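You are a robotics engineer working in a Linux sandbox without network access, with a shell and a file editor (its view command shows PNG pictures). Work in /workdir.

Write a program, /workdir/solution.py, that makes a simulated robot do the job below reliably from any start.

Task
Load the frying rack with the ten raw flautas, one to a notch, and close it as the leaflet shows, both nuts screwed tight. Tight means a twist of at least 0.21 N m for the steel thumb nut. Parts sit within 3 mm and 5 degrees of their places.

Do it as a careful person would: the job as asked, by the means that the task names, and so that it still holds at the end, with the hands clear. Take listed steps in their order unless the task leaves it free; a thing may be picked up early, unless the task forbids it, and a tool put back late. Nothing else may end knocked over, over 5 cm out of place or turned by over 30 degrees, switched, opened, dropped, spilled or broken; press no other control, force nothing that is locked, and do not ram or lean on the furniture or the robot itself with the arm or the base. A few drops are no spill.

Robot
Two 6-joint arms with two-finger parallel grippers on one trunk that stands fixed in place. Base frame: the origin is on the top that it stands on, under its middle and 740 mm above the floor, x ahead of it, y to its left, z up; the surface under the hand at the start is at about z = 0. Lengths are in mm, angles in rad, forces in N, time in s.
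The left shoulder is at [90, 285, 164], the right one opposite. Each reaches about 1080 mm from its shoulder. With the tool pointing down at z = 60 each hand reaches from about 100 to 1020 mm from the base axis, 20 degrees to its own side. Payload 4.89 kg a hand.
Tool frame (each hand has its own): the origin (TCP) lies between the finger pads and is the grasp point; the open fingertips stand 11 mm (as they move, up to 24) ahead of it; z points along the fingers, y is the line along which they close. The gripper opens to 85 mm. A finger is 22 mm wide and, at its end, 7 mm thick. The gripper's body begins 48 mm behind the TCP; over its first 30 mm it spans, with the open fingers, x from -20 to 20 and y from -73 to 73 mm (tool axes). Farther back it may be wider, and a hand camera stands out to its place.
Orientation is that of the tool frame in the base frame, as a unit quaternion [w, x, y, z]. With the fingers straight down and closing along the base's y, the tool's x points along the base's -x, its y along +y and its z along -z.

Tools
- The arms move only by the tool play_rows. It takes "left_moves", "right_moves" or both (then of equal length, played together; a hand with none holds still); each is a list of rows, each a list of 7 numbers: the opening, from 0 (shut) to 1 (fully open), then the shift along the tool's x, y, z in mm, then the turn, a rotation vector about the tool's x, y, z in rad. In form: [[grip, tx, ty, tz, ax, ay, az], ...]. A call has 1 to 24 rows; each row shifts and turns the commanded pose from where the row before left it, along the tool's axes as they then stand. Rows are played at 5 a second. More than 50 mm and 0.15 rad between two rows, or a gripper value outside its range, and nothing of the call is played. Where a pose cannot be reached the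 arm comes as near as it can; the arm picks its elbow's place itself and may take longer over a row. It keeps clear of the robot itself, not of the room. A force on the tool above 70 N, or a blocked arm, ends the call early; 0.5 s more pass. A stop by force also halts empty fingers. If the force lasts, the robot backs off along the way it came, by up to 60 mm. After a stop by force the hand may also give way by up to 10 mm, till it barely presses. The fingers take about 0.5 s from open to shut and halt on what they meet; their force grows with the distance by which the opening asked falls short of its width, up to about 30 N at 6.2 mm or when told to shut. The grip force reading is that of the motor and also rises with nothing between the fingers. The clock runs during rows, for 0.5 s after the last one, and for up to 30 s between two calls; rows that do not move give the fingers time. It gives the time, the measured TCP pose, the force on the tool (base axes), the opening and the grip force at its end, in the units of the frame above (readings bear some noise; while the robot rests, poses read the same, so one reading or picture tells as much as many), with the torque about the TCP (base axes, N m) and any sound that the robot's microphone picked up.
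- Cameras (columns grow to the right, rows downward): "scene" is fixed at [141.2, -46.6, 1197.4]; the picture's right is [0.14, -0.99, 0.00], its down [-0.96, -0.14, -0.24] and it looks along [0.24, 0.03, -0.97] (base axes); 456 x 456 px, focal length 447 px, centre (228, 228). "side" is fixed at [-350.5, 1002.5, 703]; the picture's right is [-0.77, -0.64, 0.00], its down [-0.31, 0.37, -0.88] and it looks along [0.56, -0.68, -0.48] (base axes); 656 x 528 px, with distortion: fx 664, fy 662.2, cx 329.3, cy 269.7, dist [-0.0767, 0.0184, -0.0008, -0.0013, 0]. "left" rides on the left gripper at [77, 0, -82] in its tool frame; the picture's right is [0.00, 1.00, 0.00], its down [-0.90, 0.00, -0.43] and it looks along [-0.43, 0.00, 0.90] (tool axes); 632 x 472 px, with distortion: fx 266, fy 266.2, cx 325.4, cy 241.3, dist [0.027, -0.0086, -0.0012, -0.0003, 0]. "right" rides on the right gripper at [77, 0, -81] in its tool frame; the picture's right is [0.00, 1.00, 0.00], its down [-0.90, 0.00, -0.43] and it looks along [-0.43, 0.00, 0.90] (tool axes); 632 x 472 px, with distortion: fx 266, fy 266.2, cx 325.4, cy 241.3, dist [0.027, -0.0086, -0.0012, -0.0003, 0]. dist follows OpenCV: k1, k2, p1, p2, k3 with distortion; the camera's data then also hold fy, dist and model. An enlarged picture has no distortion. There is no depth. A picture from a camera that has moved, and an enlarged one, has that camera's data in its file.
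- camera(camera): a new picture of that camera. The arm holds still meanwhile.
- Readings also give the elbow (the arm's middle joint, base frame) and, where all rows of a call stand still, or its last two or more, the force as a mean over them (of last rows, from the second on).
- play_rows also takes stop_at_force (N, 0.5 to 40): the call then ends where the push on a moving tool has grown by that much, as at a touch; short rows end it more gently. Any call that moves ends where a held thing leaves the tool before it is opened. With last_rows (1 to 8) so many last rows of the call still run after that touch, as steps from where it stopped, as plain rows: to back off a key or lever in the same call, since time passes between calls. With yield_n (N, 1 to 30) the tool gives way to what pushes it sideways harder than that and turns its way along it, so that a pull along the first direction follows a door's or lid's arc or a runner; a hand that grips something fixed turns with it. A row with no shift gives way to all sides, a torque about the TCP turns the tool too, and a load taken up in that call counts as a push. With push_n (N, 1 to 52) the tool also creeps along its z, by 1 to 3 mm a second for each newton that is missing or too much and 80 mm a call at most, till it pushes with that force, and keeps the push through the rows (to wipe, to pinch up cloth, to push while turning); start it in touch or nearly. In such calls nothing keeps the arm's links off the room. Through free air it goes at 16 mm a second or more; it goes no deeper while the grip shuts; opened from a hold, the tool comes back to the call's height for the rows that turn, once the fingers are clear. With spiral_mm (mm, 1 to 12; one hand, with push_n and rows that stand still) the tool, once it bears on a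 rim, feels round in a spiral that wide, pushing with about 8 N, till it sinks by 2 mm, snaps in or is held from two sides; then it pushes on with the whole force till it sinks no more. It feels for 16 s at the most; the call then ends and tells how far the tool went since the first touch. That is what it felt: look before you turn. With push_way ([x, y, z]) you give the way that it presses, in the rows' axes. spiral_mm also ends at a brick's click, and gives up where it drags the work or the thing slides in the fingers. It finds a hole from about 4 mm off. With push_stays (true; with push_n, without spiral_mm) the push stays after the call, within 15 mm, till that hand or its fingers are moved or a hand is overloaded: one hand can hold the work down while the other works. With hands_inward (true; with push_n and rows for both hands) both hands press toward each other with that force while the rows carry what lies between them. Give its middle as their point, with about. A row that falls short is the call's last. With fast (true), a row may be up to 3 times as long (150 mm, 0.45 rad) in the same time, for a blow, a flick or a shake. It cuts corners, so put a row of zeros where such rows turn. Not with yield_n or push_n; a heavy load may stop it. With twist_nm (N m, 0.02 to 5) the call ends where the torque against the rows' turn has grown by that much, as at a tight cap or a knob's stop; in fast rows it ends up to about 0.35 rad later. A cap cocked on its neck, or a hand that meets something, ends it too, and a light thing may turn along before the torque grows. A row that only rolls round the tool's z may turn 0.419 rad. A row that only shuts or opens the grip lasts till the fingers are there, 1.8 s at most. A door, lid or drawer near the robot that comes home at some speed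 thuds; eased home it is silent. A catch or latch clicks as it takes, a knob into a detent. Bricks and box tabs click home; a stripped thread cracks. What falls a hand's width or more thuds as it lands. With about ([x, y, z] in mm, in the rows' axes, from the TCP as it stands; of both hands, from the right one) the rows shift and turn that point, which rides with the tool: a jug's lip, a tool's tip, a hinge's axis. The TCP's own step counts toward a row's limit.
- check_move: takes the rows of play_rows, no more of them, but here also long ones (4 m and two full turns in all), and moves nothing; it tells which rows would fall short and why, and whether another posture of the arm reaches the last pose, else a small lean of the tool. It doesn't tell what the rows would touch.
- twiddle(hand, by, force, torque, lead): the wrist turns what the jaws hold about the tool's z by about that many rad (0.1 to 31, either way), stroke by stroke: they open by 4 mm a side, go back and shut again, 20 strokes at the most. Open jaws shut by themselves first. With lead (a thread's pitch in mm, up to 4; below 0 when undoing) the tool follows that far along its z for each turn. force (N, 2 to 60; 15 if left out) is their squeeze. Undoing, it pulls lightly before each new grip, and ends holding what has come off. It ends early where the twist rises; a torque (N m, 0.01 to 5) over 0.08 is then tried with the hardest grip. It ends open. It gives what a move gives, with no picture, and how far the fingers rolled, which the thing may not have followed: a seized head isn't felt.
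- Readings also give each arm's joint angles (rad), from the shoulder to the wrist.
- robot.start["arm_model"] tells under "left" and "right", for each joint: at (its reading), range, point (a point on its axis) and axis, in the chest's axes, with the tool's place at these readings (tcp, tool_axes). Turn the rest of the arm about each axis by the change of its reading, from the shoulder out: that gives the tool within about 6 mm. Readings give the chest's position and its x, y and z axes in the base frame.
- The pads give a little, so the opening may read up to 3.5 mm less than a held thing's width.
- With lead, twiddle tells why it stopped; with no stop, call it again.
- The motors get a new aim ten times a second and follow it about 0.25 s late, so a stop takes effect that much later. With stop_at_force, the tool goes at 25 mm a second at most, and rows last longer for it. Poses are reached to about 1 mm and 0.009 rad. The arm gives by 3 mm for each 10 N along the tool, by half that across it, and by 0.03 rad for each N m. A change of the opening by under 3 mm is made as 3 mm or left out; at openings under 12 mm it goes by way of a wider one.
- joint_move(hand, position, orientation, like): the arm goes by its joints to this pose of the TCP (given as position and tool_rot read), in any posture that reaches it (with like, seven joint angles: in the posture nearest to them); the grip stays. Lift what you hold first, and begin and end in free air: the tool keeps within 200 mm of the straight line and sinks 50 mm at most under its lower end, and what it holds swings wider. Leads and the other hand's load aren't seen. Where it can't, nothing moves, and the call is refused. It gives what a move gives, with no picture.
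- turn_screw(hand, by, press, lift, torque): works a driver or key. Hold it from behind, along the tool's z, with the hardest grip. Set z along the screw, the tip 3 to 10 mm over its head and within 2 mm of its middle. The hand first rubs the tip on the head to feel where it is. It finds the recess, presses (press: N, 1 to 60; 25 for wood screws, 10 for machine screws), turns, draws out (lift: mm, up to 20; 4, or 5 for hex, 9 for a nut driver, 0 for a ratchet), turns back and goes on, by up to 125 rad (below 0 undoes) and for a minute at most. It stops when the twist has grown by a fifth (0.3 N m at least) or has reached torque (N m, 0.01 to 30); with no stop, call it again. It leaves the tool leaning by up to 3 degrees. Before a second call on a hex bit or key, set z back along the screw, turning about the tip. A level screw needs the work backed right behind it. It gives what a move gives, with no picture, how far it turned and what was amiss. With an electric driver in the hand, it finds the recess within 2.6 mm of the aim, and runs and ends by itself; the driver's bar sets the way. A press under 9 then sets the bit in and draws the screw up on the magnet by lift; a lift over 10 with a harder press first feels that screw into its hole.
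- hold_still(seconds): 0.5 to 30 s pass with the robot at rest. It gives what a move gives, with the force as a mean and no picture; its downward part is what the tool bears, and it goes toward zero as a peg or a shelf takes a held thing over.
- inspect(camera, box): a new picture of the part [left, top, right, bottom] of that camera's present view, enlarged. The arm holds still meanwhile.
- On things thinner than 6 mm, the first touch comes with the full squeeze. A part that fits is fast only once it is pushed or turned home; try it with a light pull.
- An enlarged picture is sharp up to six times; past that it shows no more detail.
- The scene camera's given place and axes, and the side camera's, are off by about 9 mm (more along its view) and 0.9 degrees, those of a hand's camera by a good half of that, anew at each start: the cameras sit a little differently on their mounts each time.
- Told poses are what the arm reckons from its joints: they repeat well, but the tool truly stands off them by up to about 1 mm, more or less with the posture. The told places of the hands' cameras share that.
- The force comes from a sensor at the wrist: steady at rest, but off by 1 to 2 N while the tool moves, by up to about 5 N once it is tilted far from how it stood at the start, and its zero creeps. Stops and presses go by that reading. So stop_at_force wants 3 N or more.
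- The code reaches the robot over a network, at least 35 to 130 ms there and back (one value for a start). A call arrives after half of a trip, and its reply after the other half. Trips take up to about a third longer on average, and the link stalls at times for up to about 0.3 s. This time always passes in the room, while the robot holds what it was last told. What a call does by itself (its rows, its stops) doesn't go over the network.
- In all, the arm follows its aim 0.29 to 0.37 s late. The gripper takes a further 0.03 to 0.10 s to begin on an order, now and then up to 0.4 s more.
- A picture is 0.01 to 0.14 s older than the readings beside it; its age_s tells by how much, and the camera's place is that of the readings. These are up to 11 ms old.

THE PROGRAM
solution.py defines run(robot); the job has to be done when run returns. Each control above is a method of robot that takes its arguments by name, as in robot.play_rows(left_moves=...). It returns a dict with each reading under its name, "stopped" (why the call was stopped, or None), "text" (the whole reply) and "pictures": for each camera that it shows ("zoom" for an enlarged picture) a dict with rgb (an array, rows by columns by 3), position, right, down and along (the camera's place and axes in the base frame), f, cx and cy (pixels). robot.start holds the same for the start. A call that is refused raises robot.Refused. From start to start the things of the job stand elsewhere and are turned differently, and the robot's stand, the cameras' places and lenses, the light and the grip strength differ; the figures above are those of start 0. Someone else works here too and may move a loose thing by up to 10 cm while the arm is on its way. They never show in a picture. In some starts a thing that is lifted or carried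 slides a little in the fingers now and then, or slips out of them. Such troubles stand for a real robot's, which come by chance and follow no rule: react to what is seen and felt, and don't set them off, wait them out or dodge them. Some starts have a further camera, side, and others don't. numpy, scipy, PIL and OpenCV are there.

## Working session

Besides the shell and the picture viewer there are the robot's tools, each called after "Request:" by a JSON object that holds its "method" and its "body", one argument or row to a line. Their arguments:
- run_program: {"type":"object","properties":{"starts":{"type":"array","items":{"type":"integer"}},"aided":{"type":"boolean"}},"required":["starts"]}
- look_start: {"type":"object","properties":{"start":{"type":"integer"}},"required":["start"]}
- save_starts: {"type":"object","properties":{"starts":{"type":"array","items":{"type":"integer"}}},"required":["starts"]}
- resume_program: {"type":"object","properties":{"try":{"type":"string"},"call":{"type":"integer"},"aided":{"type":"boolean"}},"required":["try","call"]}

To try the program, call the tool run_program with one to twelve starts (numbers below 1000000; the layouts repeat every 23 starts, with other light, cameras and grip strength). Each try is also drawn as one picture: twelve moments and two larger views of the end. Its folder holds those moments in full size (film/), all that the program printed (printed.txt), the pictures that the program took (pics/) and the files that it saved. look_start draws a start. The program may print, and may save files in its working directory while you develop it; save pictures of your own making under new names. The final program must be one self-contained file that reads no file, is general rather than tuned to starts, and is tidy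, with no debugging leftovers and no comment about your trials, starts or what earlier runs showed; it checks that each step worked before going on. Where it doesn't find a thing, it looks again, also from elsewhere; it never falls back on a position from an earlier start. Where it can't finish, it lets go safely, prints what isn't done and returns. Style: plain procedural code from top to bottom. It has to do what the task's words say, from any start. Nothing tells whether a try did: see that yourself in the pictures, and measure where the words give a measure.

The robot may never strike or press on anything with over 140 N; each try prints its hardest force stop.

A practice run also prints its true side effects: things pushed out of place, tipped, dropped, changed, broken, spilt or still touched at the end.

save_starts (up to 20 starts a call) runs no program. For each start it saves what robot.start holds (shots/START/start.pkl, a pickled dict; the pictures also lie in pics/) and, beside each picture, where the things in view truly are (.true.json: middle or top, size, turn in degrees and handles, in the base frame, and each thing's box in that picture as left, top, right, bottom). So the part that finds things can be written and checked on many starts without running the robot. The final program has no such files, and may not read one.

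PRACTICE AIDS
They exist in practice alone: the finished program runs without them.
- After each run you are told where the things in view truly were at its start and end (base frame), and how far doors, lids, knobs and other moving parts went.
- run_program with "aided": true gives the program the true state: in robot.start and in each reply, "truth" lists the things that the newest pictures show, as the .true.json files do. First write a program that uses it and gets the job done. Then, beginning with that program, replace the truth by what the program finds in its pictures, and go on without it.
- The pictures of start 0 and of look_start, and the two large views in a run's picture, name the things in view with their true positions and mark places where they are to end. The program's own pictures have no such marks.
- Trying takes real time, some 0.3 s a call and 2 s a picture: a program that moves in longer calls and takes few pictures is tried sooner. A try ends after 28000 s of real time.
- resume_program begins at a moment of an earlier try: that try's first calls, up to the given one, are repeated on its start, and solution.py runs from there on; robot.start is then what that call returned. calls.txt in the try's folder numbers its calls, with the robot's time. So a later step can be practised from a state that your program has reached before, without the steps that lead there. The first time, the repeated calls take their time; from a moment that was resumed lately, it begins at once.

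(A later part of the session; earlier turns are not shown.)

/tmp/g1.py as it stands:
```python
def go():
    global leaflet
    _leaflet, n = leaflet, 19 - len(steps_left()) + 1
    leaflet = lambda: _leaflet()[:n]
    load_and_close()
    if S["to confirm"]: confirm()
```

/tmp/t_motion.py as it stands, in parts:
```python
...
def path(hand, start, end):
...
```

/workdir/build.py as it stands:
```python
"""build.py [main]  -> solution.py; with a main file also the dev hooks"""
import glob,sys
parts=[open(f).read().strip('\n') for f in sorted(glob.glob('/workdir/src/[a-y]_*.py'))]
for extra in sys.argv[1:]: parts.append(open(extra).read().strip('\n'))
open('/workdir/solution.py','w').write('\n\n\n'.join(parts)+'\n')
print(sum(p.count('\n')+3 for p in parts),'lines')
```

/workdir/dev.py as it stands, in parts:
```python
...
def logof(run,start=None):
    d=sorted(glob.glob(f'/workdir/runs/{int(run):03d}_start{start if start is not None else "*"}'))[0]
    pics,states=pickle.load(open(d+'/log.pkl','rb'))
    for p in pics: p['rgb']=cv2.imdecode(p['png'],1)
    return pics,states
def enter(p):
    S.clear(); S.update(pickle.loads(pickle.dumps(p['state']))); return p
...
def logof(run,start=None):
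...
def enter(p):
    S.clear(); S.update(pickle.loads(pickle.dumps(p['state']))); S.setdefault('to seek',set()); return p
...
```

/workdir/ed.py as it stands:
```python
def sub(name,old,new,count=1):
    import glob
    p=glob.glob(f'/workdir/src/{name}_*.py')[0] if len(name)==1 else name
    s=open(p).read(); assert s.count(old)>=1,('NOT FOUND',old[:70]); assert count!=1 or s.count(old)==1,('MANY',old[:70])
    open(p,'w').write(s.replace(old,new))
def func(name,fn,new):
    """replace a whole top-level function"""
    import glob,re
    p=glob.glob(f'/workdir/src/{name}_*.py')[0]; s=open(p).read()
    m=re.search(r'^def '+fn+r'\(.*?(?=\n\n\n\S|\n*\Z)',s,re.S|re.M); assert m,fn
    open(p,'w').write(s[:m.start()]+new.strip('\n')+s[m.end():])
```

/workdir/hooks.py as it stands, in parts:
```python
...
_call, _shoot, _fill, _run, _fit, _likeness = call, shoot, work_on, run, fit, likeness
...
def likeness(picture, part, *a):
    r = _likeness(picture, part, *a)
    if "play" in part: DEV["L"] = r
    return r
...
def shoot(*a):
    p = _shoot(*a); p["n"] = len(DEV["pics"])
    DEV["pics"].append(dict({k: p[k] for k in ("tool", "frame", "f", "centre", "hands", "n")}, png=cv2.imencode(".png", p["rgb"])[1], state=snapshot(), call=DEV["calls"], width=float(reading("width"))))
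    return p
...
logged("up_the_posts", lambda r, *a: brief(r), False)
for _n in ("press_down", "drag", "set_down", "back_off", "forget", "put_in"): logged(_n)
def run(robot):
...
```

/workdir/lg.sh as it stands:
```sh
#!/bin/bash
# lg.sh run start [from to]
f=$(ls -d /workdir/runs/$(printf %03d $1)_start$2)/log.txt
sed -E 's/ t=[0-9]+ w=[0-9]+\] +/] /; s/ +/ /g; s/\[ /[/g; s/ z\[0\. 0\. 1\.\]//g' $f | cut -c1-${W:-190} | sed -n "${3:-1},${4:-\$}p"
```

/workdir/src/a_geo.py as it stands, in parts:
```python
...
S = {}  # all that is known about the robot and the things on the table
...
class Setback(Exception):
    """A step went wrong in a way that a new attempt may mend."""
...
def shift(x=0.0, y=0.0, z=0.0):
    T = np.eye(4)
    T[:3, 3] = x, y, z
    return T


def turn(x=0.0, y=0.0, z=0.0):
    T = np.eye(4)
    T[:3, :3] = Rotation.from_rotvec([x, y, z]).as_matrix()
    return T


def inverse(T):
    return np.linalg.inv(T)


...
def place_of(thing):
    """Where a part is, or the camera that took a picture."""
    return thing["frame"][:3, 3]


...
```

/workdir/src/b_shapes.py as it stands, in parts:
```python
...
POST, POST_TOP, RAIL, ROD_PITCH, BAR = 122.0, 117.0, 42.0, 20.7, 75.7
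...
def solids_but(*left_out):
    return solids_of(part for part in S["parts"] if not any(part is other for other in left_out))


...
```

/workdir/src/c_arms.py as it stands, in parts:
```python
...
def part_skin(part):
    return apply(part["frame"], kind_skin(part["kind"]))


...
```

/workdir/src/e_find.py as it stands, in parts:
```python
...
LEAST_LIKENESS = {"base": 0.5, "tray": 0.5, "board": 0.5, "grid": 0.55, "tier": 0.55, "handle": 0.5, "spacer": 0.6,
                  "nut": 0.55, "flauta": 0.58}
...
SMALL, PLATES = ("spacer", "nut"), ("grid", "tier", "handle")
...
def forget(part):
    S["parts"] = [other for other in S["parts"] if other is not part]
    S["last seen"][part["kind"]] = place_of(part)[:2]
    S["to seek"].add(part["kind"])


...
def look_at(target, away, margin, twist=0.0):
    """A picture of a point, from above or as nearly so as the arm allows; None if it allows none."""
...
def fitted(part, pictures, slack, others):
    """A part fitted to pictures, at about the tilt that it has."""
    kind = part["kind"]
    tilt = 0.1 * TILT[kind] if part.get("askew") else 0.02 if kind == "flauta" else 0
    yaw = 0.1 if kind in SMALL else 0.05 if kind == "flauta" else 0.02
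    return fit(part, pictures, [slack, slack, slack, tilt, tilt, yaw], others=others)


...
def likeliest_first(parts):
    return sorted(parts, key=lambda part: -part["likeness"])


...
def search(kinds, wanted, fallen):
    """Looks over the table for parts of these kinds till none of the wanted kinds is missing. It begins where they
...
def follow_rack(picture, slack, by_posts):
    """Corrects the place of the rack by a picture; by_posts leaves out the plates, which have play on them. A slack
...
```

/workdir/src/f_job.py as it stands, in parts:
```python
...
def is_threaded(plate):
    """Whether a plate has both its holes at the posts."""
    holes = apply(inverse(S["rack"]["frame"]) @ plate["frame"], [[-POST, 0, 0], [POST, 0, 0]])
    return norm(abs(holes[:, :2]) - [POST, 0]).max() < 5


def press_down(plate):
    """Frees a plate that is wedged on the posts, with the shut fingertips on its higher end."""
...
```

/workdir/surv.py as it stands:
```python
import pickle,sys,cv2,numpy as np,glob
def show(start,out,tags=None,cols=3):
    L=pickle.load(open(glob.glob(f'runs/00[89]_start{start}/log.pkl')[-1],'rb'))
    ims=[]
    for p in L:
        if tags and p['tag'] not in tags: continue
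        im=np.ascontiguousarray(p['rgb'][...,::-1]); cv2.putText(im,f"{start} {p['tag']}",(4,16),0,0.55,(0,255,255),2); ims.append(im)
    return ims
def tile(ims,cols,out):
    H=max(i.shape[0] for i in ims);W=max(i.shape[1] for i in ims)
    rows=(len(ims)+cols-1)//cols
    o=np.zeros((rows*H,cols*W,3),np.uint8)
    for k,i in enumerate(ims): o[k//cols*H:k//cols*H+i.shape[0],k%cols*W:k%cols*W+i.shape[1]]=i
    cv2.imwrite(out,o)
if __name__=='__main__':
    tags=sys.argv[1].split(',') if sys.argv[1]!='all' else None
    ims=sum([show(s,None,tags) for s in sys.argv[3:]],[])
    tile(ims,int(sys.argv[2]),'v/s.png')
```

```bash
cd /workdir; W=200 ./lg.sh 39 211 | grep -vE "travel|look_at|choose_seat" | sed -E 's/ err\[[^]]*\]//; s/ kept .*//' | head -90
```

```text
[652] ==== FILL handle [0. 0. 89.5]
[652] find_rack
[656] candidates -> base 0: [318. 107. 4.]0.45 [336. 117. 6.]0.41 [301. 94. 9.]0.40 [353. 130. 1.]0.39 [284. 83. 7.]0.38 [299. 93. 6.]0.35
[656] find_rack -> base[317.6 106.8 0. ] yaw33.3 L0.00
[657] follow_rack -> pic1 base[317.4 107. 1. ] yaw33. L0.51
[657] sits -> False grid L0.47 [0.04 1.96 3.72]
[661] follow_rack -> pic2 base[318.5 106.9 0.7] yaw33. L0.50
[661] sits -> False grid L0.42 [1. -1.28 5.28]
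[665] follow_rack -> pic3 base[319.8 104.4 1. ] yaw34. L0.51
[665] sits -> True grid L0.43 [0.05 0.03 2.21]
[665] ==== FILL handle [0. 0. 89.5]
[666] set_opening -> 40 None at [271.5 199.8 253.4] F[1. -1.2 0. ] M[0.17 0.07 0.02] w40.0 g0.0
[667] choose_grip -> right [handle[493.4 -245.2 7. ] yaw90.0 L0.82, T[493.4 -245.2 96.7] yaw1.57 lean[0. 0.], 18]
[670] refit -> True [pic4] handle[493.9 -244.7 7.2] yaw90.0 L0.81
[671] feel -> False at [494.2 -245.5 141.4] F[-0.5 -0.7 0. ] M[0.11 -0.07 0. ] w40.0 g0.0
[672] refit -> True [pic4, pic5] handle[493.8 -244.6 7.4] yaw90.0 L0.77
[674] feel -> False at [494.2 -245.7 92.3] F[-0.1 -1.2 -0.9] M[0.19 -0.01 0. ] w40.0 g0.0
[675] set_opening -> 0 None at [494.1 -245.7 92.4] F[-0.9 -1.1 -0.3] M[0.15 0. -0.01] w17.6 g26.7
[677] put_in F[0. 0. 89.5] 0
[680] follow_rack -> pic6 base[322.7 105.5 0.7] yaw35. L0.39
[680] look_in_hand -> True pic6 [-0.85 0.86 84.93] rot[-0. -12. -1000.]
[681] feel -> False at [322.8 105.2 212. ] F[-0.1 -0.9 -3.6] M[0.15 0.01 -0.01] w17.6 g26.6
[682] follow_rack -> pic7 base[323.3 105.3 0.7] yaw35. L0.41
[682] look_in_hand -> True pic7 [-0.84 1.02 84.83] rot[-0. -14. -1000.]
[684] feel -> True at [323.9 105.7 205.2] F[0.7 -0.6 -1.9] M[-0.02 0.2 0. ] w17.6 g26.3
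[685] rub False at [323.2 104. 204. ] F[0.1 -0.8 -3.3] M[0.06 0.03 0.01] w17.6 g27.0 [0.69 -0.93 0.29]
[686] feel -> False at [323.4 104.2 201.2] F[0.9 -0.4 -1.9] M[-0.01 0.21 0.02] w17.6 g26.5
[687] feel -> True at [324. 104.2 200.3] F[0. -0.6 -3.9] M[0.11 -0.05 -0.02] w17.6 g26.9
[688] rub False at [324. 104.9 199.2] F[2.2 1.6 -3.9] M[0.12 0. -0.02] w17.6 g26.5 [1.51 -0.03 0.4 ]
[689] feel -> True at [324.2 104.9 199. ] F[1.3 0.1 -3.3] M[0.09 0.06 -0.01] w17.6 g26.9
[690] rub False at [324.8 105.2 198.1] F[0.9 0.3 -1.8] M[0.05 0.07 -0.01] w17.6 g26.8 [2.08 -0.02 0.6 ]
[691] feel -> False at [324.8 105.2 198.1] F[1. 0.4 -1.7] M[0.07 0.04 -0.02] w17.6 g27.2
[692] feel -> True at [325.3 105.6 197.1] F[0.1 0.1 -3.5] M[0.12 -0.11 -0.01] w17.6 g26.9
[693] rub False at [324.3 106.2 197.7] F[3.9 0.8 0. ] M[0.18 0.03 -0.02] w17.6 g26.8 [1.51 0.85 2.1 ]
[694] rub False at [324.1 106.4 197.7] F[5.1 1.6 -0.8] M[0.43 -0.37 -0.05] w17.6 g26.4 [1.31 1.05 2.1 ]
[695] rub False at [324.4 105.9 197.8] F[5.4 1. 0.2] M[0.17 -0.15 -0.03] w17.6 g27.3 [1.61 0.55 2.2 ]
[696] rub False at [324.6 106.8 196.8] F[6. 3.3 -2.6] M[0.17 -0.03 -0.1 ] w17.6 g26.5 [1.81 1.45 1.2 ]
[697] feel -> False at [324.7 106.6 196.8] F[5.2 3.4 -0.5] M[0.24 -0.04 -0.11] w17.6 g26.7
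[698] rub False at [324.4 106.6 197.2] F[4. 0.9 -0.7] M[0.04 0.05 -0.02] w17.6 g27.4 [0.93 0.75 1.9 ]
[699] feel -> True at [324.5 106.6 197. ] F[0.9 -0.9 -3.4] M[0.17 0. -0.02] w17.6 g26.5
[700] rub False at [325.3 107. 196.5] F[0.2 -1.3 -3.6] M[0.2 0.02 0. ] w17.6 g27.1 [1.38 0.95 0.99]
[701] feel -> False at [325.4 106.9 195.4] F[0.6 -0.5 -0.9] M[0.07 0.14 -0.02] w17.6 g27.2
[702] feel -> True at [325.9 107.3 194.5] F[0.7 -0.1 -4.4] M[0.24 -0.21 0. ] w17.6 g26.7
[702] slide_down raised Setback the handle catches on a post
[702] put_in raised Setback the handle catches on a post
[702] back_off
[702] ==== FILL handle [0. 0. 89.5]
[702] set_down
[703] look_in_hand -> True pic8 [-1.26 3.88 82.4 ] rot[-1. -53. -999.]
[707] feel -> False at [347.9 -239.7 97.6] F[-1.1 -1.6 -1.9] M[0.17 -0.38 -0.06] w17.6 g27.1
[708] feel -> True at [348.2 -239.5 92.2] F[-1. -0.9 1.3] M[0.1 0.03 -0.11] w17.6 g26.4
[709] set_opening -> 34 None at [348.2 -239.5 92.2] F[-0.9 -1.2 -0.4] M[0.19 -0.12 0.02] w34.0 g0.0
[710] find_rack
[714] candidates -> base 0: [318. 106. 6.]0.49 [318. 106. 6.]0.48 [353. 129. 9.]0.46 [336. 117. 7.]0.41 [301. 95. 8.]0.40 [284. 83. 9.]0.39
[714] find_rack -> base[318.3 106. 0. ] yaw33.7 L0.00
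[715] set_opening -> 40 None at [345.9 157.1 369. ] F[-1.1 -0.5 -1.1] M[0.04 -0.15 0.02] w40.0 g0.1
[716] choose_grip -> right [handle[349.6 -239.6 9.7] yaw22.4 L0.77, T[349.7 -239.6 99.4] yaw0.39 lean[-0. 0.], 18]
[719] refit -> True [pic10] handle[348.6 -237.3 6.7] yaw22.2 L0.82
[720] feel -> False at [349.3 -237.2 140.8] F[-1.7 -1.3 -0.9] M[0.19 -0.22 -0.01] w40.0 g0.0
[721] refit -> True [pic10, pic11] handle[348.7 -237.2 7. ] yaw22.2 L0.77
[723] feel -> False at [348.7 -237.1 92.2] F[-0.5 -0.9 0.2] M[0.13 -0.07 0. ] w40.0 g0.1
[724] set_opening -> 0 None at [348.6 -237.1 92.3] F[-0.6 -0.5 -0.3] M[0.24 -0.35 0.02] w17.6 g27.0
[726] put_in F[0. 0. 89.5] 0
[729] follow_rack -> pic12 base[320.1 106. 0.8] yaw32. L0.38
[729] look_in_hand -> True pic12 [0. 0.49 85.83] rot[-0. -6. -1000.]
[730] feel -> False at [319.9 106. 213.6] F[-0.5 -1.1 -3.6] M[0.17 -0.06 -0.02] w17.6 g26.5
[731] follow_rack -> pic13 base[319.8 106. 0.8] yaw32. L0.36
[731] look_in_hand -> True pic13 [0.02 0.32 85.79] rot[-0. -4. -1000.]
[733] feel -> True at [320.1 106.2 205.7] F[-0.7 -0.8 -3.1] M[0.2 -0.19 0. ] w17.6 g27.8
[734] rub False at [320.3 106.1 205.7] F[0.9 -1.3 -0.2] M[0.11 -0.05 -0.01] w17.6 g26.3 [0.53 0.09 1.5 ]
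[735] rub False at [320.3 106.4 205.7] F[-1.7 0.4 0. ] M[0.18 -0.09 -0.01] w17.6 g27.1 [0.53 0.39 1.5 ]
[736] rub False at [320.1 106.1 205.7] F[-2.2 -2.1 2. ] M[0.18 -0.09 0. ] w17.6 g27.0 [0.33 0.09 1.5 ]
[737] rub False at [320.4 106.6 205.6] F[-0.2 -1.2 -0.8] M[0.12 -0.21 -0.01] w17.6 g26.4 [0.63 0.59 1.4 ]
[738] rub False at [320.1 106. 205.7] F[-0.8 -0.3 -0.2] M[0.12 0.09 -0.02] w17.6 g26.5 [0.33 -0.01 1.5 ]
[739] rub False at [320.1 106.2 205.7] F[-0.2 -1.9 0.6] M[-0.05 0.07 0.05] w17.6 g27.0 [0.33 0.19 1.5 ]
[740] rub False at [320.2 106.5 205.6] F[-0.5 0.1 -0.3] M[0.19 -0.16 -0.02] w17.6 g26.3 [0.43 0.49 1.4 ]
[741] rub False at [319.7 106. 205.7] F[-1.8 -1.1 -1. ] M[0.15 -0.09 -0.01] w17.6 g26.8 [-0.07 -0.01 1.5 ]
[742] rub False at [320.3 105.8 205.6] F[0.7 -1. -0.7] M[0.06 -0.06 0.02] w17.6 g27.0 [0.53 -0.21 1.4 ]
[743] rub False at [320.1 106.4 205.6] F[-0.4 -0.2 -0.2] M[0.05 0.05 -0.02] w17.6 g26.8 [0.33 0.39 1.4 ]
[744] rub False at [319.9 106. 205.6] F[-1.1 -2.4 -0.5] M[0.16 -0.11 0. ] w17.6 g27.0 [0.13 -0.01 1.4 ]
[745] rub False at [320.3 106.4 205.6] F[0.6 -0.7 -0.5] M[0.1 -0.11 -0.01] w17.6 g26.8 [0.53 0.39 1.4 ]
[746] rub False at [319.7 106.5 205.6] F[-1.7 -1.3 -0.8] M[0.2 -0.07 0.01] w17.6 g26.9 [-0.07 0.49 1.4 ]
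[747] rub False at [320.1 106.2 205.6] F[0.4 -1.6 -0.5] M[0.08 -0.01 0.05] w17.6 g26.9 [0.33 0.19 1.4 ]
[748] rub False at [319.8 106.7 205.4] F[0.2 -0.6 -0.2] M[0.22 0.07 -0.02] w17.6 g26.7 [0.03 0.69 1.2 ]
[749] rub False at [319.8 105.8 205.2] F[-1.2 -0.8 0.5] M[-0.06 0.1 0.01] w17.6 g26.5 [0.03 -0.21 1. ]
[749] slide_down raised Setback the handle catches on a post
[749] put_in raised Setback the handle catches on a post
[749] back_off
[749] ==== FILL handle [0. 0. 89.5]
[749] set_down
```

```bash
cd /workdir && cat > /tmp/e4.py <<'EOF'
import sys; sys.path.insert(0,'/workdir')
from ed import *
func('f','confirm','''
def confirm():
    """Sees that the parts just placed sit on their seats, from up to three sides; one that doesn't is loose again."""
    kind = S["to confirm"][0]["kind"]
    points = np.concatenate([part_skin(part) for part in S["to confirm"]])
    for twist in (None, 0.0, 0.9):
        picture = shoot(points, 50) if twist is None else look_at(points.mean(0), 280, 130, twist)
        if picture:
            follow_rack(picture, 1.5, False)
            found = [as_seen(part, picture, 1.5 if twist is None else 3.5) for part in S["to confirm"]]
            astray = [(part, seen) for part, seen in zip(S["to confirm"], found) if not sits(part, seen)]
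            S["to confirm"] = [part for part, _ in astray]
        if not S["to confirm"]:
            return
    for part, seen in astray:
        shows = seen["likeness"] > LEAST_LIKENESS[kind] - 0.1
        part.update(frame=seen["frame"], askew=True)
        part["pressed"] = kind in PLATES and shows and is_threaded(part) and not part.get("pressed")
        if part["pressed"]:
            press_down(part)
            raise Setback("the %s was wedged on the posts" % kind)
        part["bound for"] = part.pop("seat")
        if not shows:
            forget(part)
    S["to confirm"] = []
    raise Setback("a %s isn't on its seat" % kind)
''')
func('f','up_the_posts','''
def as_seen(part, picture, slack):
    """A part that counts as seated, as a picture shows it. The ends of a plate may have stayed up the posts."""
    others, rises = solids_but(part), np.arange(0, POST_TOP + 5 - place_of(part)[2], 5)
    seen = fitted(dict(part, askew=False), [picture], slack, others)
    if part["kind"] not in PLATES:
        return seen
    frames = [part["frame"] @ shift(z=(a + b) / 2) @ turn(y=np.arctan((a - b) / 2 / POST))
              for a, b in itertools.product(rises, repeat=2)]
    frames.sort(key=lambda T: -likeness(picture, dict(part, frame=T, play=2.5), others))
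    stuck = likeliest_first(fit(dict(part, frame=T), [picture], [3, 3, 3, 0.08, 0.015, 0.02], T, others)
                            for T in frames[:6])[0]
    return stuck if stuck["likeness"] > seen["likeness"] + 0.08 else seen
''')
func('f','sits','''
def sits(part, seen):
    """Whether a part is seen where it counts as seated. Notches and posts leave it play in one direction at most."""
    error = abs(inverse(part["frame"]) @ seen["frame"])
    (along, across, up), tilt = error[:3, 3], error[2, 0] * (part["kind"] in PLATES)
    return (seen["likeness"] > LEAST_LIKENESS[part["kind"]] - 0.2 and along < 1.8 + 0.6 * part["placings"]
            and across < 5 and up < 3.5 and tilt < 0.025)
''')
EOF
python3 /tmp/e4.py; sed -i '/^logged("up_the_posts"/d' hooks.py; ls /tmp/cache; ls -la runs/03[6-9]*/log.pkl | awk '{print $5,$9}'; cat > /tmp/t2.py <<'EOF'
exec(open('/workdir/dev.py').read())
import re
for arg in sys.argv[1:]:
    run,start=arg.split(':')
    pics,states=logof(run,start)
    L=open(glob.glob(f'/workdir/runs/{int(run):03d}_start{start}')[0]+'/log.txt').read().split('\n')
    for a,b in zip(L,L[1:]):
        m=re.search(r'follow_rack -> pic(\d+)',a); k=re.search(r'sits -> (\w+) (tier|grid|handle)',b)
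        if m and k:
            p=enter(pics[int(m.group(1))]); S['rack is']='just found'
            follow_rack(p,1.5,False); part=S['to confirm'][0]
            lv=fitted(part,[p],1.5,solids_but(part)); _fit=fit; R=[]
            def fit(*a,**k): R.append(_fit(*a,**k)); return R[-1]
            r=as_seen(part,p,1.5); fit=_fit
            st=likeliest_first(R[1:])[0]; E=inverse(part['frame'])@st['frame']
            print(arg,m.group(1),k.group(2),'level %.2f stuck %.2f'%(lv['likeness'],st['likeness']),E[:3,3],'tilt %.3f roll %.3f'%(E[2,0],E[2,1]),sits(part,r),flush=True)
EOF
python3 /tmp/t2.py 39:211 38:211 38:215 38:222 38:226
```

```text
021_start115
021_start121
021_start128
021_start131
024_start106
024_start127
024_start128
024_start98
025_start144
025_start150
025_start151
025_start152
026_start139
026_start141
026_start147
026_start154
027_start160
027_start163
028_start164
028_start165
028_start166
028_start167
032_start173
032_start175
032_start177
032_start190
034_start173
036_start200
036_start201
036_start202
036_start203
036_start204
038_start207
038_start208
038_start211
038_start214
038_start215
038_start221
038_start222
038_start226
52557397 runs/036_start200/log.pkl
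70059085 runs/036_start201/log.pkl
60732802 runs/036_start202/log.pkl
61368217 runs/036_start203/log.pkl
69928383 runs/036_start204/log.pkl
57418480 runs/036_start205/log.pkl
21589 runs/037_start204/log.pkl
54080200 runs/038_start207/log.pkl
71449681 runs/038_start208/log.pkl
56274653 runs/038_start211/log.pkl
61539660 runs/038_start214/log.pkl
62630676 runs/038_start215/log.pkl
65935860 runs/038_start221/log.pkl
92067412 runs/038_start222/log.pkl
126202283 runs/038_start226/log.pkl
11161500 runs/039_start211/log.pkl
39:211 1 grid level 0.47 stuck 0.75 [ 0.24  1.33 16.66] tilt 0.132 roll -0.004 False
39:211 2 grid level 0.35 stuck 0.69 [ 0.36  0.57 17.87] tilt 0.139 roll 0.000 False
39:211 3 grid level 0.43 stuck 0.74 [ 0.14 -2.07 17.17] tilt 0.136 roll -0.001 False
38:211 67 tier level 0.76 stuck 0.76 [ 0.63  0.09 -0.52] tilt 0.001 roll -0.003 True
38:215 63 tier level 0.71 stuck 0.71 [-0.26 -0.25  0.07] tilt 0.001 roll -0.009 True
38:215 113 grid level 0.72 stuck 0.73 [-0.15  0.09  0.05] tilt 0.004 roll -0.000 True
38:215 118 handle level 0.83 stuck 0.86 [-0.43 -0.01 -0.62] tilt -0.003 roll -0.004 True
38:222 78 tier level 0.71 stuck 0.71 [ 0.13 -0.15 -0.45] tilt 0.002 roll -0.002 True
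38:222 125 grid level 0.66 stuck 0.67 [-0.18 -0.23 -0.24] tilt 0.001 roll -0.006 True
38:222 130 handle level 0.69 stuck 0.68 [ 0.3   0.23 -0.48] tilt 0.002 roll 0.003 True
38:226 78 tier level 0.70 stuck 0.70 [-0.1   0.07 -0.24] tilt 0.002 roll -0.004 True
```

```bash
cd /workdir && python3 resm.py /tmp/g1.py 38:211:652
```

```text
1959 lines
38:211:652 ([328.2, 89.6, 190.0], 'right', 652) set() 13 [('handle', array([ 493., -245.,    7.]))]
```

Request:
{"method": "resume_program", "body": {
  "try": "038_start211",
  "call": 652
}}

```text
start 211: the program ran to its end; ended at 1151 s after 96 calls; force stops 0; side effects: none; picture: runs/040_start211/film.png
truly, at the start (base frame, mm): rack base middle [317.0, 107.0, 59.0], turned 34.0 degrees; raw flauta middle [283.0, 493.0, 20.0], turned -91.0 degrees; raw flauta middle [283.0, 446.0, 20.0], turned -91.0 degrees; raw flauta middle [282.0, 399.0, 20.0], turned -91.0 degrees; raw flauta middle [282.0, 352.0, 20.0], turned -91.0 degrees; raw flauta middle [282.0, 305.0, 20.0], turned -91.0 degrees; dark spacer middle [182.0, -69.0, 15.0], turned -122.0 degrees; dark spacer middle [360.0, -65.0, 15.0], turned 134.0 degrees; raw flauta middle [433.0, 491.0, 20.0], turned -91.0 degrees; raw flauta middle [433.0, 444.0, 20.0], turned -91.0 degrees; raw flauta middle [432.0, 397.0, 20.0], turned -91.0 degrees; raw flauta middle [432.0, 350.0, 20.0], turned -91.0 degrees; raw flauta middle [432.0, 303.0, 20.0], turned -91.0 degrees; dark spacer middle [184.0, -339.0, 10.0], turned 96.0 degrees; dark spacer middle [228.0, -273.0, 23.0], turned -163.0 degrees; notched tier middle [315.0, -245.0, 31.0], turned -90.0 degrees
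truly, at the end (base frame, mm): rack base middle [318.0, 106.0, 59.0], turned 34.0 degrees; raw flauta middle [249.0, 61.0, 26.0], turned -146.0 degrees; raw flauta middle [385.0, 150.0, 26.0], turned -146.0 degrees; raw flauta middle [283.0, 83.0, 26.0], turned -146.0 degrees; raw flauta middle [351.0, 128.0, 26.0], turned -146.0 degrees; raw flauta middle [317.0, 105.0, 26.0], turned -146.0 degrees; dark spacer middle [216.0, 38.0, 29.0], turned -109.0 degrees; dark spacer middle [420.0, 173.0, 29.0], turned 161.0 degrees; raw flauta middle [387.0, 151.0, 64.0], turned -148.0 degrees; raw flauta middle [351.0, 130.0, 64.0], turned -146.0 degrees; raw flauta middle [251.0, 61.0, 64.0], turned -146.0 degrees; raw flauta middle [284.0, 83.0, 64.0], turned -146.0 degrees; raw flauta middle [317.0, 107.0, 64.0], turned -146.0 degrees; dark spacer middle [419.0, 174.0, 67.0], turned -125.0 degrees; dark spacer middle [216.0, 38.0, 67.0], turned -108.0 degrees; notched tier middle [318.0, 107.0, 55.0], turned -146.0 degrees
Trying again: the grid was wedged on the posts
Trying again: a grid isn't on its seat
```

```bash
cd /workdir; W=200 ./lg.sh 40 211 | grep -vE "travel|look_at|choose_seat|END" | sed -E 's/ err\[[^]]*\]//; s/ kept .*//' | head -100
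```

```text
[652] ==== FILL handle [0. 0. 89.5]
[652] find_rack
[656] candidates -> base 0: [316. 105. 10.]0.46 [352. 129. 9.]0.44 [336. 117. 6.]0.41 [301. 95. 9.]0.41 [337. 119. 11.]0.39 [284. 83. 7.]0.38
[656] find_rack -> base[316.2 104.7 0. ] yaw33.7 L0.00
[657] follow_rack -> pic1 base[317.5 107. 1. ] yaw33. L0.52
[657] sits -> False grid L0.74 [0.17 1.4 16.6 ]
[661] follow_rack -> pic2 base[318.5 108.5 0.8] yaw32. L0.50
[661] sits -> False grid L0.71 [1.17 1.78 17.54]
[665] follow_rack -> pic3 base[318.5 107.7 0.6] yaw32. L0.39
[665] sits -> False grid L0.74 [0.72 1.6 17.16]
[665] press_down grid[318.8 106. 99.3] yaw-146.4 z[0.11 0.07 0.99] L0.62
[666] set_opening -> 0 None at [270. 196.9 253. ] F[1.2 -1.4 -0.3] M[0.2 0.08 0.01] w0.0 g21.7
[670] feel -> False at [239.7 53.7 150.7] F[-0.2 -1.2 -0.3] M[0.17 -0.02 -0.01] w0.0 g21.7
[671] feel -> True at [240. 54.2 146.5] F[0.3 0.2 0.7] M[0.1 -0.09 -0.01] w0.0 g21.8
[671] back_off
[673] ==== FILL handle [0. 0. 89.5]
[674] follow_rack -> pic4 base[316.2 107.8 0.4] yaw33. L0.36
[674] sits -> False grid L0.76 [-1.28 2.69 18.28]
[678] follow_rack -> pic5 base[318.3 106.7 0.8] yaw33. L0.50
[678] sits -> False grid L0.71 [0.01 0.54 17.48]
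[682] follow_rack -> pic6 base[319.1 104.9 0.7] yaw34. L0.49
[682] sits -> False grid L0.77 [-0.12 -1.16 16.95]
[682] back_off
[682] ==== FILL grid [0. 0. 81.5]
[683] set_opening -> 54.4 None at [273.5 199.3 270.7] F[1.9 -1.2 -0.9] M[0.13 0.15 -0.04] w54.7 g0.1
[684] choose_grip -> right [grid[318.6 106. 99.2] yaw-146.4 z[0.12 0.07 0.99] L0.62, T[333.1 88.5 116.8] yaw2.16 lean[-0.07 0.12], 44.40]
[687] refit -> True [pic7] grid[318.4 106.6 99.3] yaw-146.3 z[0.11 0.07 0.99] L0.68
[688] feel -> False at [338.5 93. 161.1] F[-0.6 -0.6 -0.4] M[0.09 -0.07 0. ] w54.7 g0.0
[689] refit -> True [pic7, pic8] grid[318.4 106.5 99.4] yaw-146.3 z[0.12 0.07 0.99] L0.64
[691] feel -> False at [333.1 89.6 117.3] F[-1.9 -1.5 -0.1] M[0.05 -0.04 -0.01] w54.7 g0.0
[692] set_opening -> 0 None at [332.3 89.2 117.2] F[-1.7 -1.7 0.3] M[0.05 -0.06 0.03] w44.8 g27.1
[694] put_in F[0. 0. 81.5] 0
[697] follow_rack -> pic9 base[318.4 106. 0.7] yaw33. L0.64
[697] look_in_hand -> True pic9 [-22.4 0.08 17.86] rot[122. 7. -992.]
[698] feel -> False at [330. 90.2 148.2] F[-0.4 -1.6 -4.1] M[0.2 -0.1 0.04] w44.8 g26.5
[699] follow_rack -> pic10 base[318.6 106.4 0.7] yaw33. L0.64
[699] look_in_hand -> True pic10 [-22.2 0.06 17.85] rot[127. 6. -992.]
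[701] feel -> False at [329.9 89.7 135.9] F[-0.3 -1.1 -3.4] M[0.12 -0.09 0.03] w44.8 g26.7
[702] feel -> False at [329.9 89.9 132.9] F[-0.1 -1.2 -3.5] M[0.17 -0.04 0.01] w44.8 g26.4
[703] feel -> False at [330. 89.7 129.3] F[-0.1 -0.8 -3.7] M[0.12 -0.04 -0.02] w44.8 g26.2
[704] feel -> False at [330.1 89.8 126.1] F[-0.4 -1.4 -3.3] M[0.2 -0.08 0. ] w44.8 g26.4
[705] feel -> False at [329.8 89.7 121.9] F[-0.8 -1.1 -3.9] M[0.14 -0.09 -0.02] w44.8 g26.3
[706] feel -> False at [329.8 89.7 118.8] F[-0.1 -0.6 -3.4] M[0.11 0.01 -0.04] w44.8 g26.5
[707] feel -> False at [329.8 89.6 115. ] F[-0.2 -0.9 -2.5] M[0.13 -0.01 -0.04] w44.8 g26.7
[708] feel -> False at [329.8 89.5 112.1] F[-0.2 -0.6 -3.1] M[0.13 -0.04 -0.03] w44.8 g26.5
[709] feel -> True at [329.8 89.5 109.5] F[-0.7 -0.5 -2.8] M[0.06 -0.11 -0.01] w44.8 g26.5
[710] rub False at [330.1 89.5 108. ] F[-1. -0.5 -3.1] M[0.16 -0.09 -0.01] w44.8 g26.8 [0.28 -0.55 -0.03]
[711] feel -> False at [330. 89.7 108.9] F[-0.9 -0.6 -3.8] M[0.16 -0.12 -0.04] w44.8 g26.6
[712] feel -> False at [330. 89.4 107.2] F[-0.9 -0.1 -3.9] M[0.07 -0.12 -0.03] w44.8 g26.9
[713] feel -> True at [330. 89.6 102.7] F[-0.7 -1.3 -2.9] M[0.26 -0.15 -0.01] w44.8 g26.5
[713] slide_down -> height 0.1
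[714] set_opening -> 52.4 None at [330. 89.6 102.7] F[-0.8 -1.9 -0.5] M[0.28 -0.13 0.02] w51.9 g0.0
[715] ==== FILL handle [0. 0. 89.5]
[716] follow_rack -> pic11 base[318.9 106.2 0.4] yaw34. L0.72
[716] sits -> True grid L0.69 [-0.23 0.33 -0.1 ]
[716] ==== FILL handle [0. 0. 89.5]
[717] set_opening -> 40 None at [329.8 89.2 173.5] F[-0.3 -0.9 -1. ] M[0.14 -0.05 0.01] w40.0 g0.1
[718] choose_grip -> right [handle[493.4 -245.2 7. ] yaw90.0 L0.82, T[493.4 -245.2 96.7] yaw1.57 lean[0. 0.], 18]
[721] refit -> True [pic12] handle[493.7 -244.8 6.8] yaw90.0 L0.83
[722] feel -> False at [493.6 -245.7 141.2] F[-1.1 -1.3 -0.2] M[0.18 -0.14 -0.01] w40.0 g0.1
[723] refit -> True [pic12, pic13] handle[493.7 -244.8 7.1] yaw90.0 L0.78
[725] feel -> False at [493.3 -245.5 92.1] F[-0.5 -1.2 -0.1] M[0.19 -0.07 -0.03] w40.0 g0.1
[726] set_opening -> 0 None at [493.3 -245.5 92.3] F[-0.8 -1.7 1.1] M[0.2 -0.03 -0.04] w17.6 g27.0
[728] put_in F[0. 0. 89.5] 0
[731] follow_rack -> pic14 base[319.2 106.4 0.7] yaw33. L0.66
[731] look_in_hand -> True pic14 [-0.86 -0.18 85.18] rot[0. 2. -1000.]
[732] feel -> False at [318.9 105. 212.7] F[-1.2 -0.5 -3.1] M[0.07 -0.17 0. ] w17.6 g26.7
[733] follow_rack -> pic15 base[319.2 106.1 0.7] yaw33. L0.70
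[733] look_in_hand -> True pic15 [-0.85 -0.24 85.07] rot[-0. 4. -1000.]
[735] feel -> False at [318.5 104.9 201. ] F[-0.9 -1.3 -3.3] M[0.25 -0.12 -0.02] w17.6 g26.6
[736] feel -> True at [318.3 104.8 200.3] F[-0.7 -1. -4.2] M[0.22 -0.09 -0.02] w17.6 g26.7
[737] rub False at [318.4 105. 198.9] F[-1.9 0.3 -3.3] M[0.2 -0.07 0.08] w17.6 g26.5 [-0.17 -0.57 0.09]
[738] feel -> False at [318.4 105.1 197.7] F[-1.3 -0.4 -3. ] M[0.17 -0.07 0.07] w17.6 g26.9
[739] feel -> False at [318.3 105.5 193.8] F[-0.6 -0.5 -3.1] M[0.18 -0.05 0.05] w17.6 g26.6
[740] feel -> False at [318.2 105.2 190.5] F[-0.9 -1. -3.9] M[0.22 -0.08 0.04] w17.6 g27.0
[741] feel -> False at [318.2 105.4 187.5] F[-0.3 -0.9 -3.2] M[0.18 -0.01 0.01] w17.6 g27.0
[742] feel -> False at [318. 105.4 184.1] F[-0.6 -1.7 -3.2] M[0.27 -0.05 0. ] w17.6 g26.7
[743] feel -> False at [318. 105.5 180.8] F[-1.2 -1.2 -3.4] M[0.2 -0.16 0.02] w17.6 g26.6
[744] feel -> False at [318. 105.2 180. ] F[-0.6 -1. -3.4] M[0.16 -0.08 0.01] w17.6 g26.7
[745] feel -> True at [318.3 105.4 174.5] F[-0.9 -0.4 -3.1] M[0.13 -0.17 -0.01] w17.6 g26.9
[745] slide_down -> height -0.8
[746] set_opening -> 34 None at [318.2 105.4 174.5] F[-1. -0.7 -0.1] M[0.11 -0.13 -0.02] w34.0 g0.1
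[748] follow_rack -> pic16 base[318.7 106.4 0.5] yaw33. L0.73
[748] sits -> True handle L0.76 [-0.42 0.28 -0.91]
```

```bash
cd /workdir && cat > /tmp/e5.py <<'EOF'
import sys,re; sys.path.insert(0,'/workdir')
from ed import *
sub('f','''    for part, seen in astray:
        shows = seen["likeness"] > LEAST_LIKENESS[kind] - 0.1
        part.update(frame=seen["frame"], askew=True)
        part["pressed"] = kind in PLATES and shows and is_threaded(part) and not part.get("pressed")
        if part["pressed"]:
            press_down(part)
            raise Setback("the %s was wedged on the posts" % kind)
        part["bound for"] = part.pop("seat")
        if not shows:
            forget(part)
    S["to confirm"] = []
''','''    S["to confirm"] = []
    for part, seen in astray:
        part.update({"frame": seen["frame"], "askew": True, "bound for": part.pop("seat")})
        if seen["likeness"] < LEAST_LIKENESS[kind] - 0.1:
            forget(part)
''')
p='/workdir/src/f_job.py'; s=open(p).read()
for fn in ('is_threaded','press_down'):
    m=re.search(r'^def '+fn+r'\(.*?\n\n\n(?=\S)',s,re.S|re.M); s=s[:m.start()]+s[m.end():]
open(p,'w').write(s)
EOF
python3 /tmp/e5.py; sed -i 's/"press_down", //' hooks.py; sed -n 428,490p src/f_job.py; rm -rf src_old9; cp -r src src_old9; python3 build.py hooks.py; df -h /workdir /tmp | tail -2
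```

```text
    """Takes a part to be on the seat that it was bound for, till a look tells otherwise."""
    seat = part.pop("bound for")
    part.update(seat=seat, frame=S["rack"]["frame"] @ seat, placings=part.get("placings", 0) + 1, askew=False)
    if part["kind"] != "nut":
        S["to confirm"] = [other for other in parts_of(part["kind"]) if "seat" in other and (
            other is part or part["kind"] == "flauta" and abs(other["seat"][2, 3] - seat[2, 3]) < 1)]


def confirm():
    """Sees that the parts just placed sit on their seats, from up to three sides; one that doesn't is loose again."""
    kind = S["to confirm"][0]["kind"]
    points = np.concatenate([part_skin(part) for part in S["to confirm"]])
    for twist in (None, 0.0, 0.9):
        picture = shoot(points, 50) if twist is None else look_at(points.mean(0), 280, 130, twist)
        if picture:
            follow_rack(picture, 1.5, False)
            found = [as_seen(part, picture, 1.5 if twist is None else 3.5) for part in S["to confirm"]]
            astray = [(part, seen) for part, seen in zip(S["to confirm"], found) if not sits(part, seen)]
            S["to confirm"] = [part for part, _ in astray]
        if not S["to confirm"]:
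            return
    S["to confirm"] = []
    for part, seen in astray:
        part.update({"frame": seen["frame"], "askew": True, "bound for": part.pop("seat")})
        if seen["likeness"] < LEAST_LIKENESS[kind] - 0.1:
            forget(part)
    raise Setback("a %s isn't on its seat" % kind)


def as_seen(part, picture, slack):
    """A part that counts as seated, as a picture shows it. The ends of a plate may have stayed up the posts."""
    others, rises = solids_but(part), np.arange(0, POST_TOP + 5 - place_of(part)[2], 5)
    seen = fitted(dict(part, askew=False), [picture], slack, others)
    if part["kind"] not in PLATES:
        return seen
    frames = [part["frame"] @ shift(z=(a + b) / 2) @ turn(y=np.arctan((a - b) / 2 / POST))
              for a, b in itertools.product(rises, repeat=2)]
    frames.sort(key=lambda T: -likeness(picture, dict(part, frame=T, play=2.5), others))
    stuck = likeliest_first(fit(dict(part, frame=T), [picture], [3, 3, 3, 0.08, 0.015, 0.02], T, others)
                            for T in frames[:6])[0]
    return stuck if stuck["likeness"] > seen["likeness"] + 0.08 else seen


def sits(part, seen):
    """Whether a part is seen where it counts as seated. Notches and posts leave it play in one direction at most."""
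    error = abs(inverse(part["frame"]) @ seen["frame"])
    (along, across, up), tilt = error[:3, 3], error[2, 0] * (part["kind"] in PLATES)
    return (seen["likeness"] > LEAST_LIKENESS[part["kind"]] - 0.2 and along < 1.8 + 0.6 * part["placings"]
            and across < 5 and up < 3.5 and tilt < 0.025)


def twiddle(by, twist):
    """Turns the nut between the fingers by so many rad, or till it is tight. Gives whether the twist got there."""
    reply = call("twiddle", hand=S["hand"], by=by, force=15, torque=twist, lead=np.copysign(PITCH_OF_THREAD, by))
    S["opening"][S["hand"]], S["aim"][S["hand"]] = float(reading("width")), tool()
    return "torque" in (reply["stopped"] or "")


def screw_on(nut):
    """Gives the nut that was last put on a post some turns. It is tight once the twist is reached on its seat."""
    if "rise" in nut:
        over = over_seat(nut, nut["seat"], 70)
        if norm(tool()[:3, 3] - over[:3, 3]) > 15:
1918 lines
/dev/vda        252G  7.1G   75G   9% /
/dev/vda        252G  7.1G   75G   9% /
```

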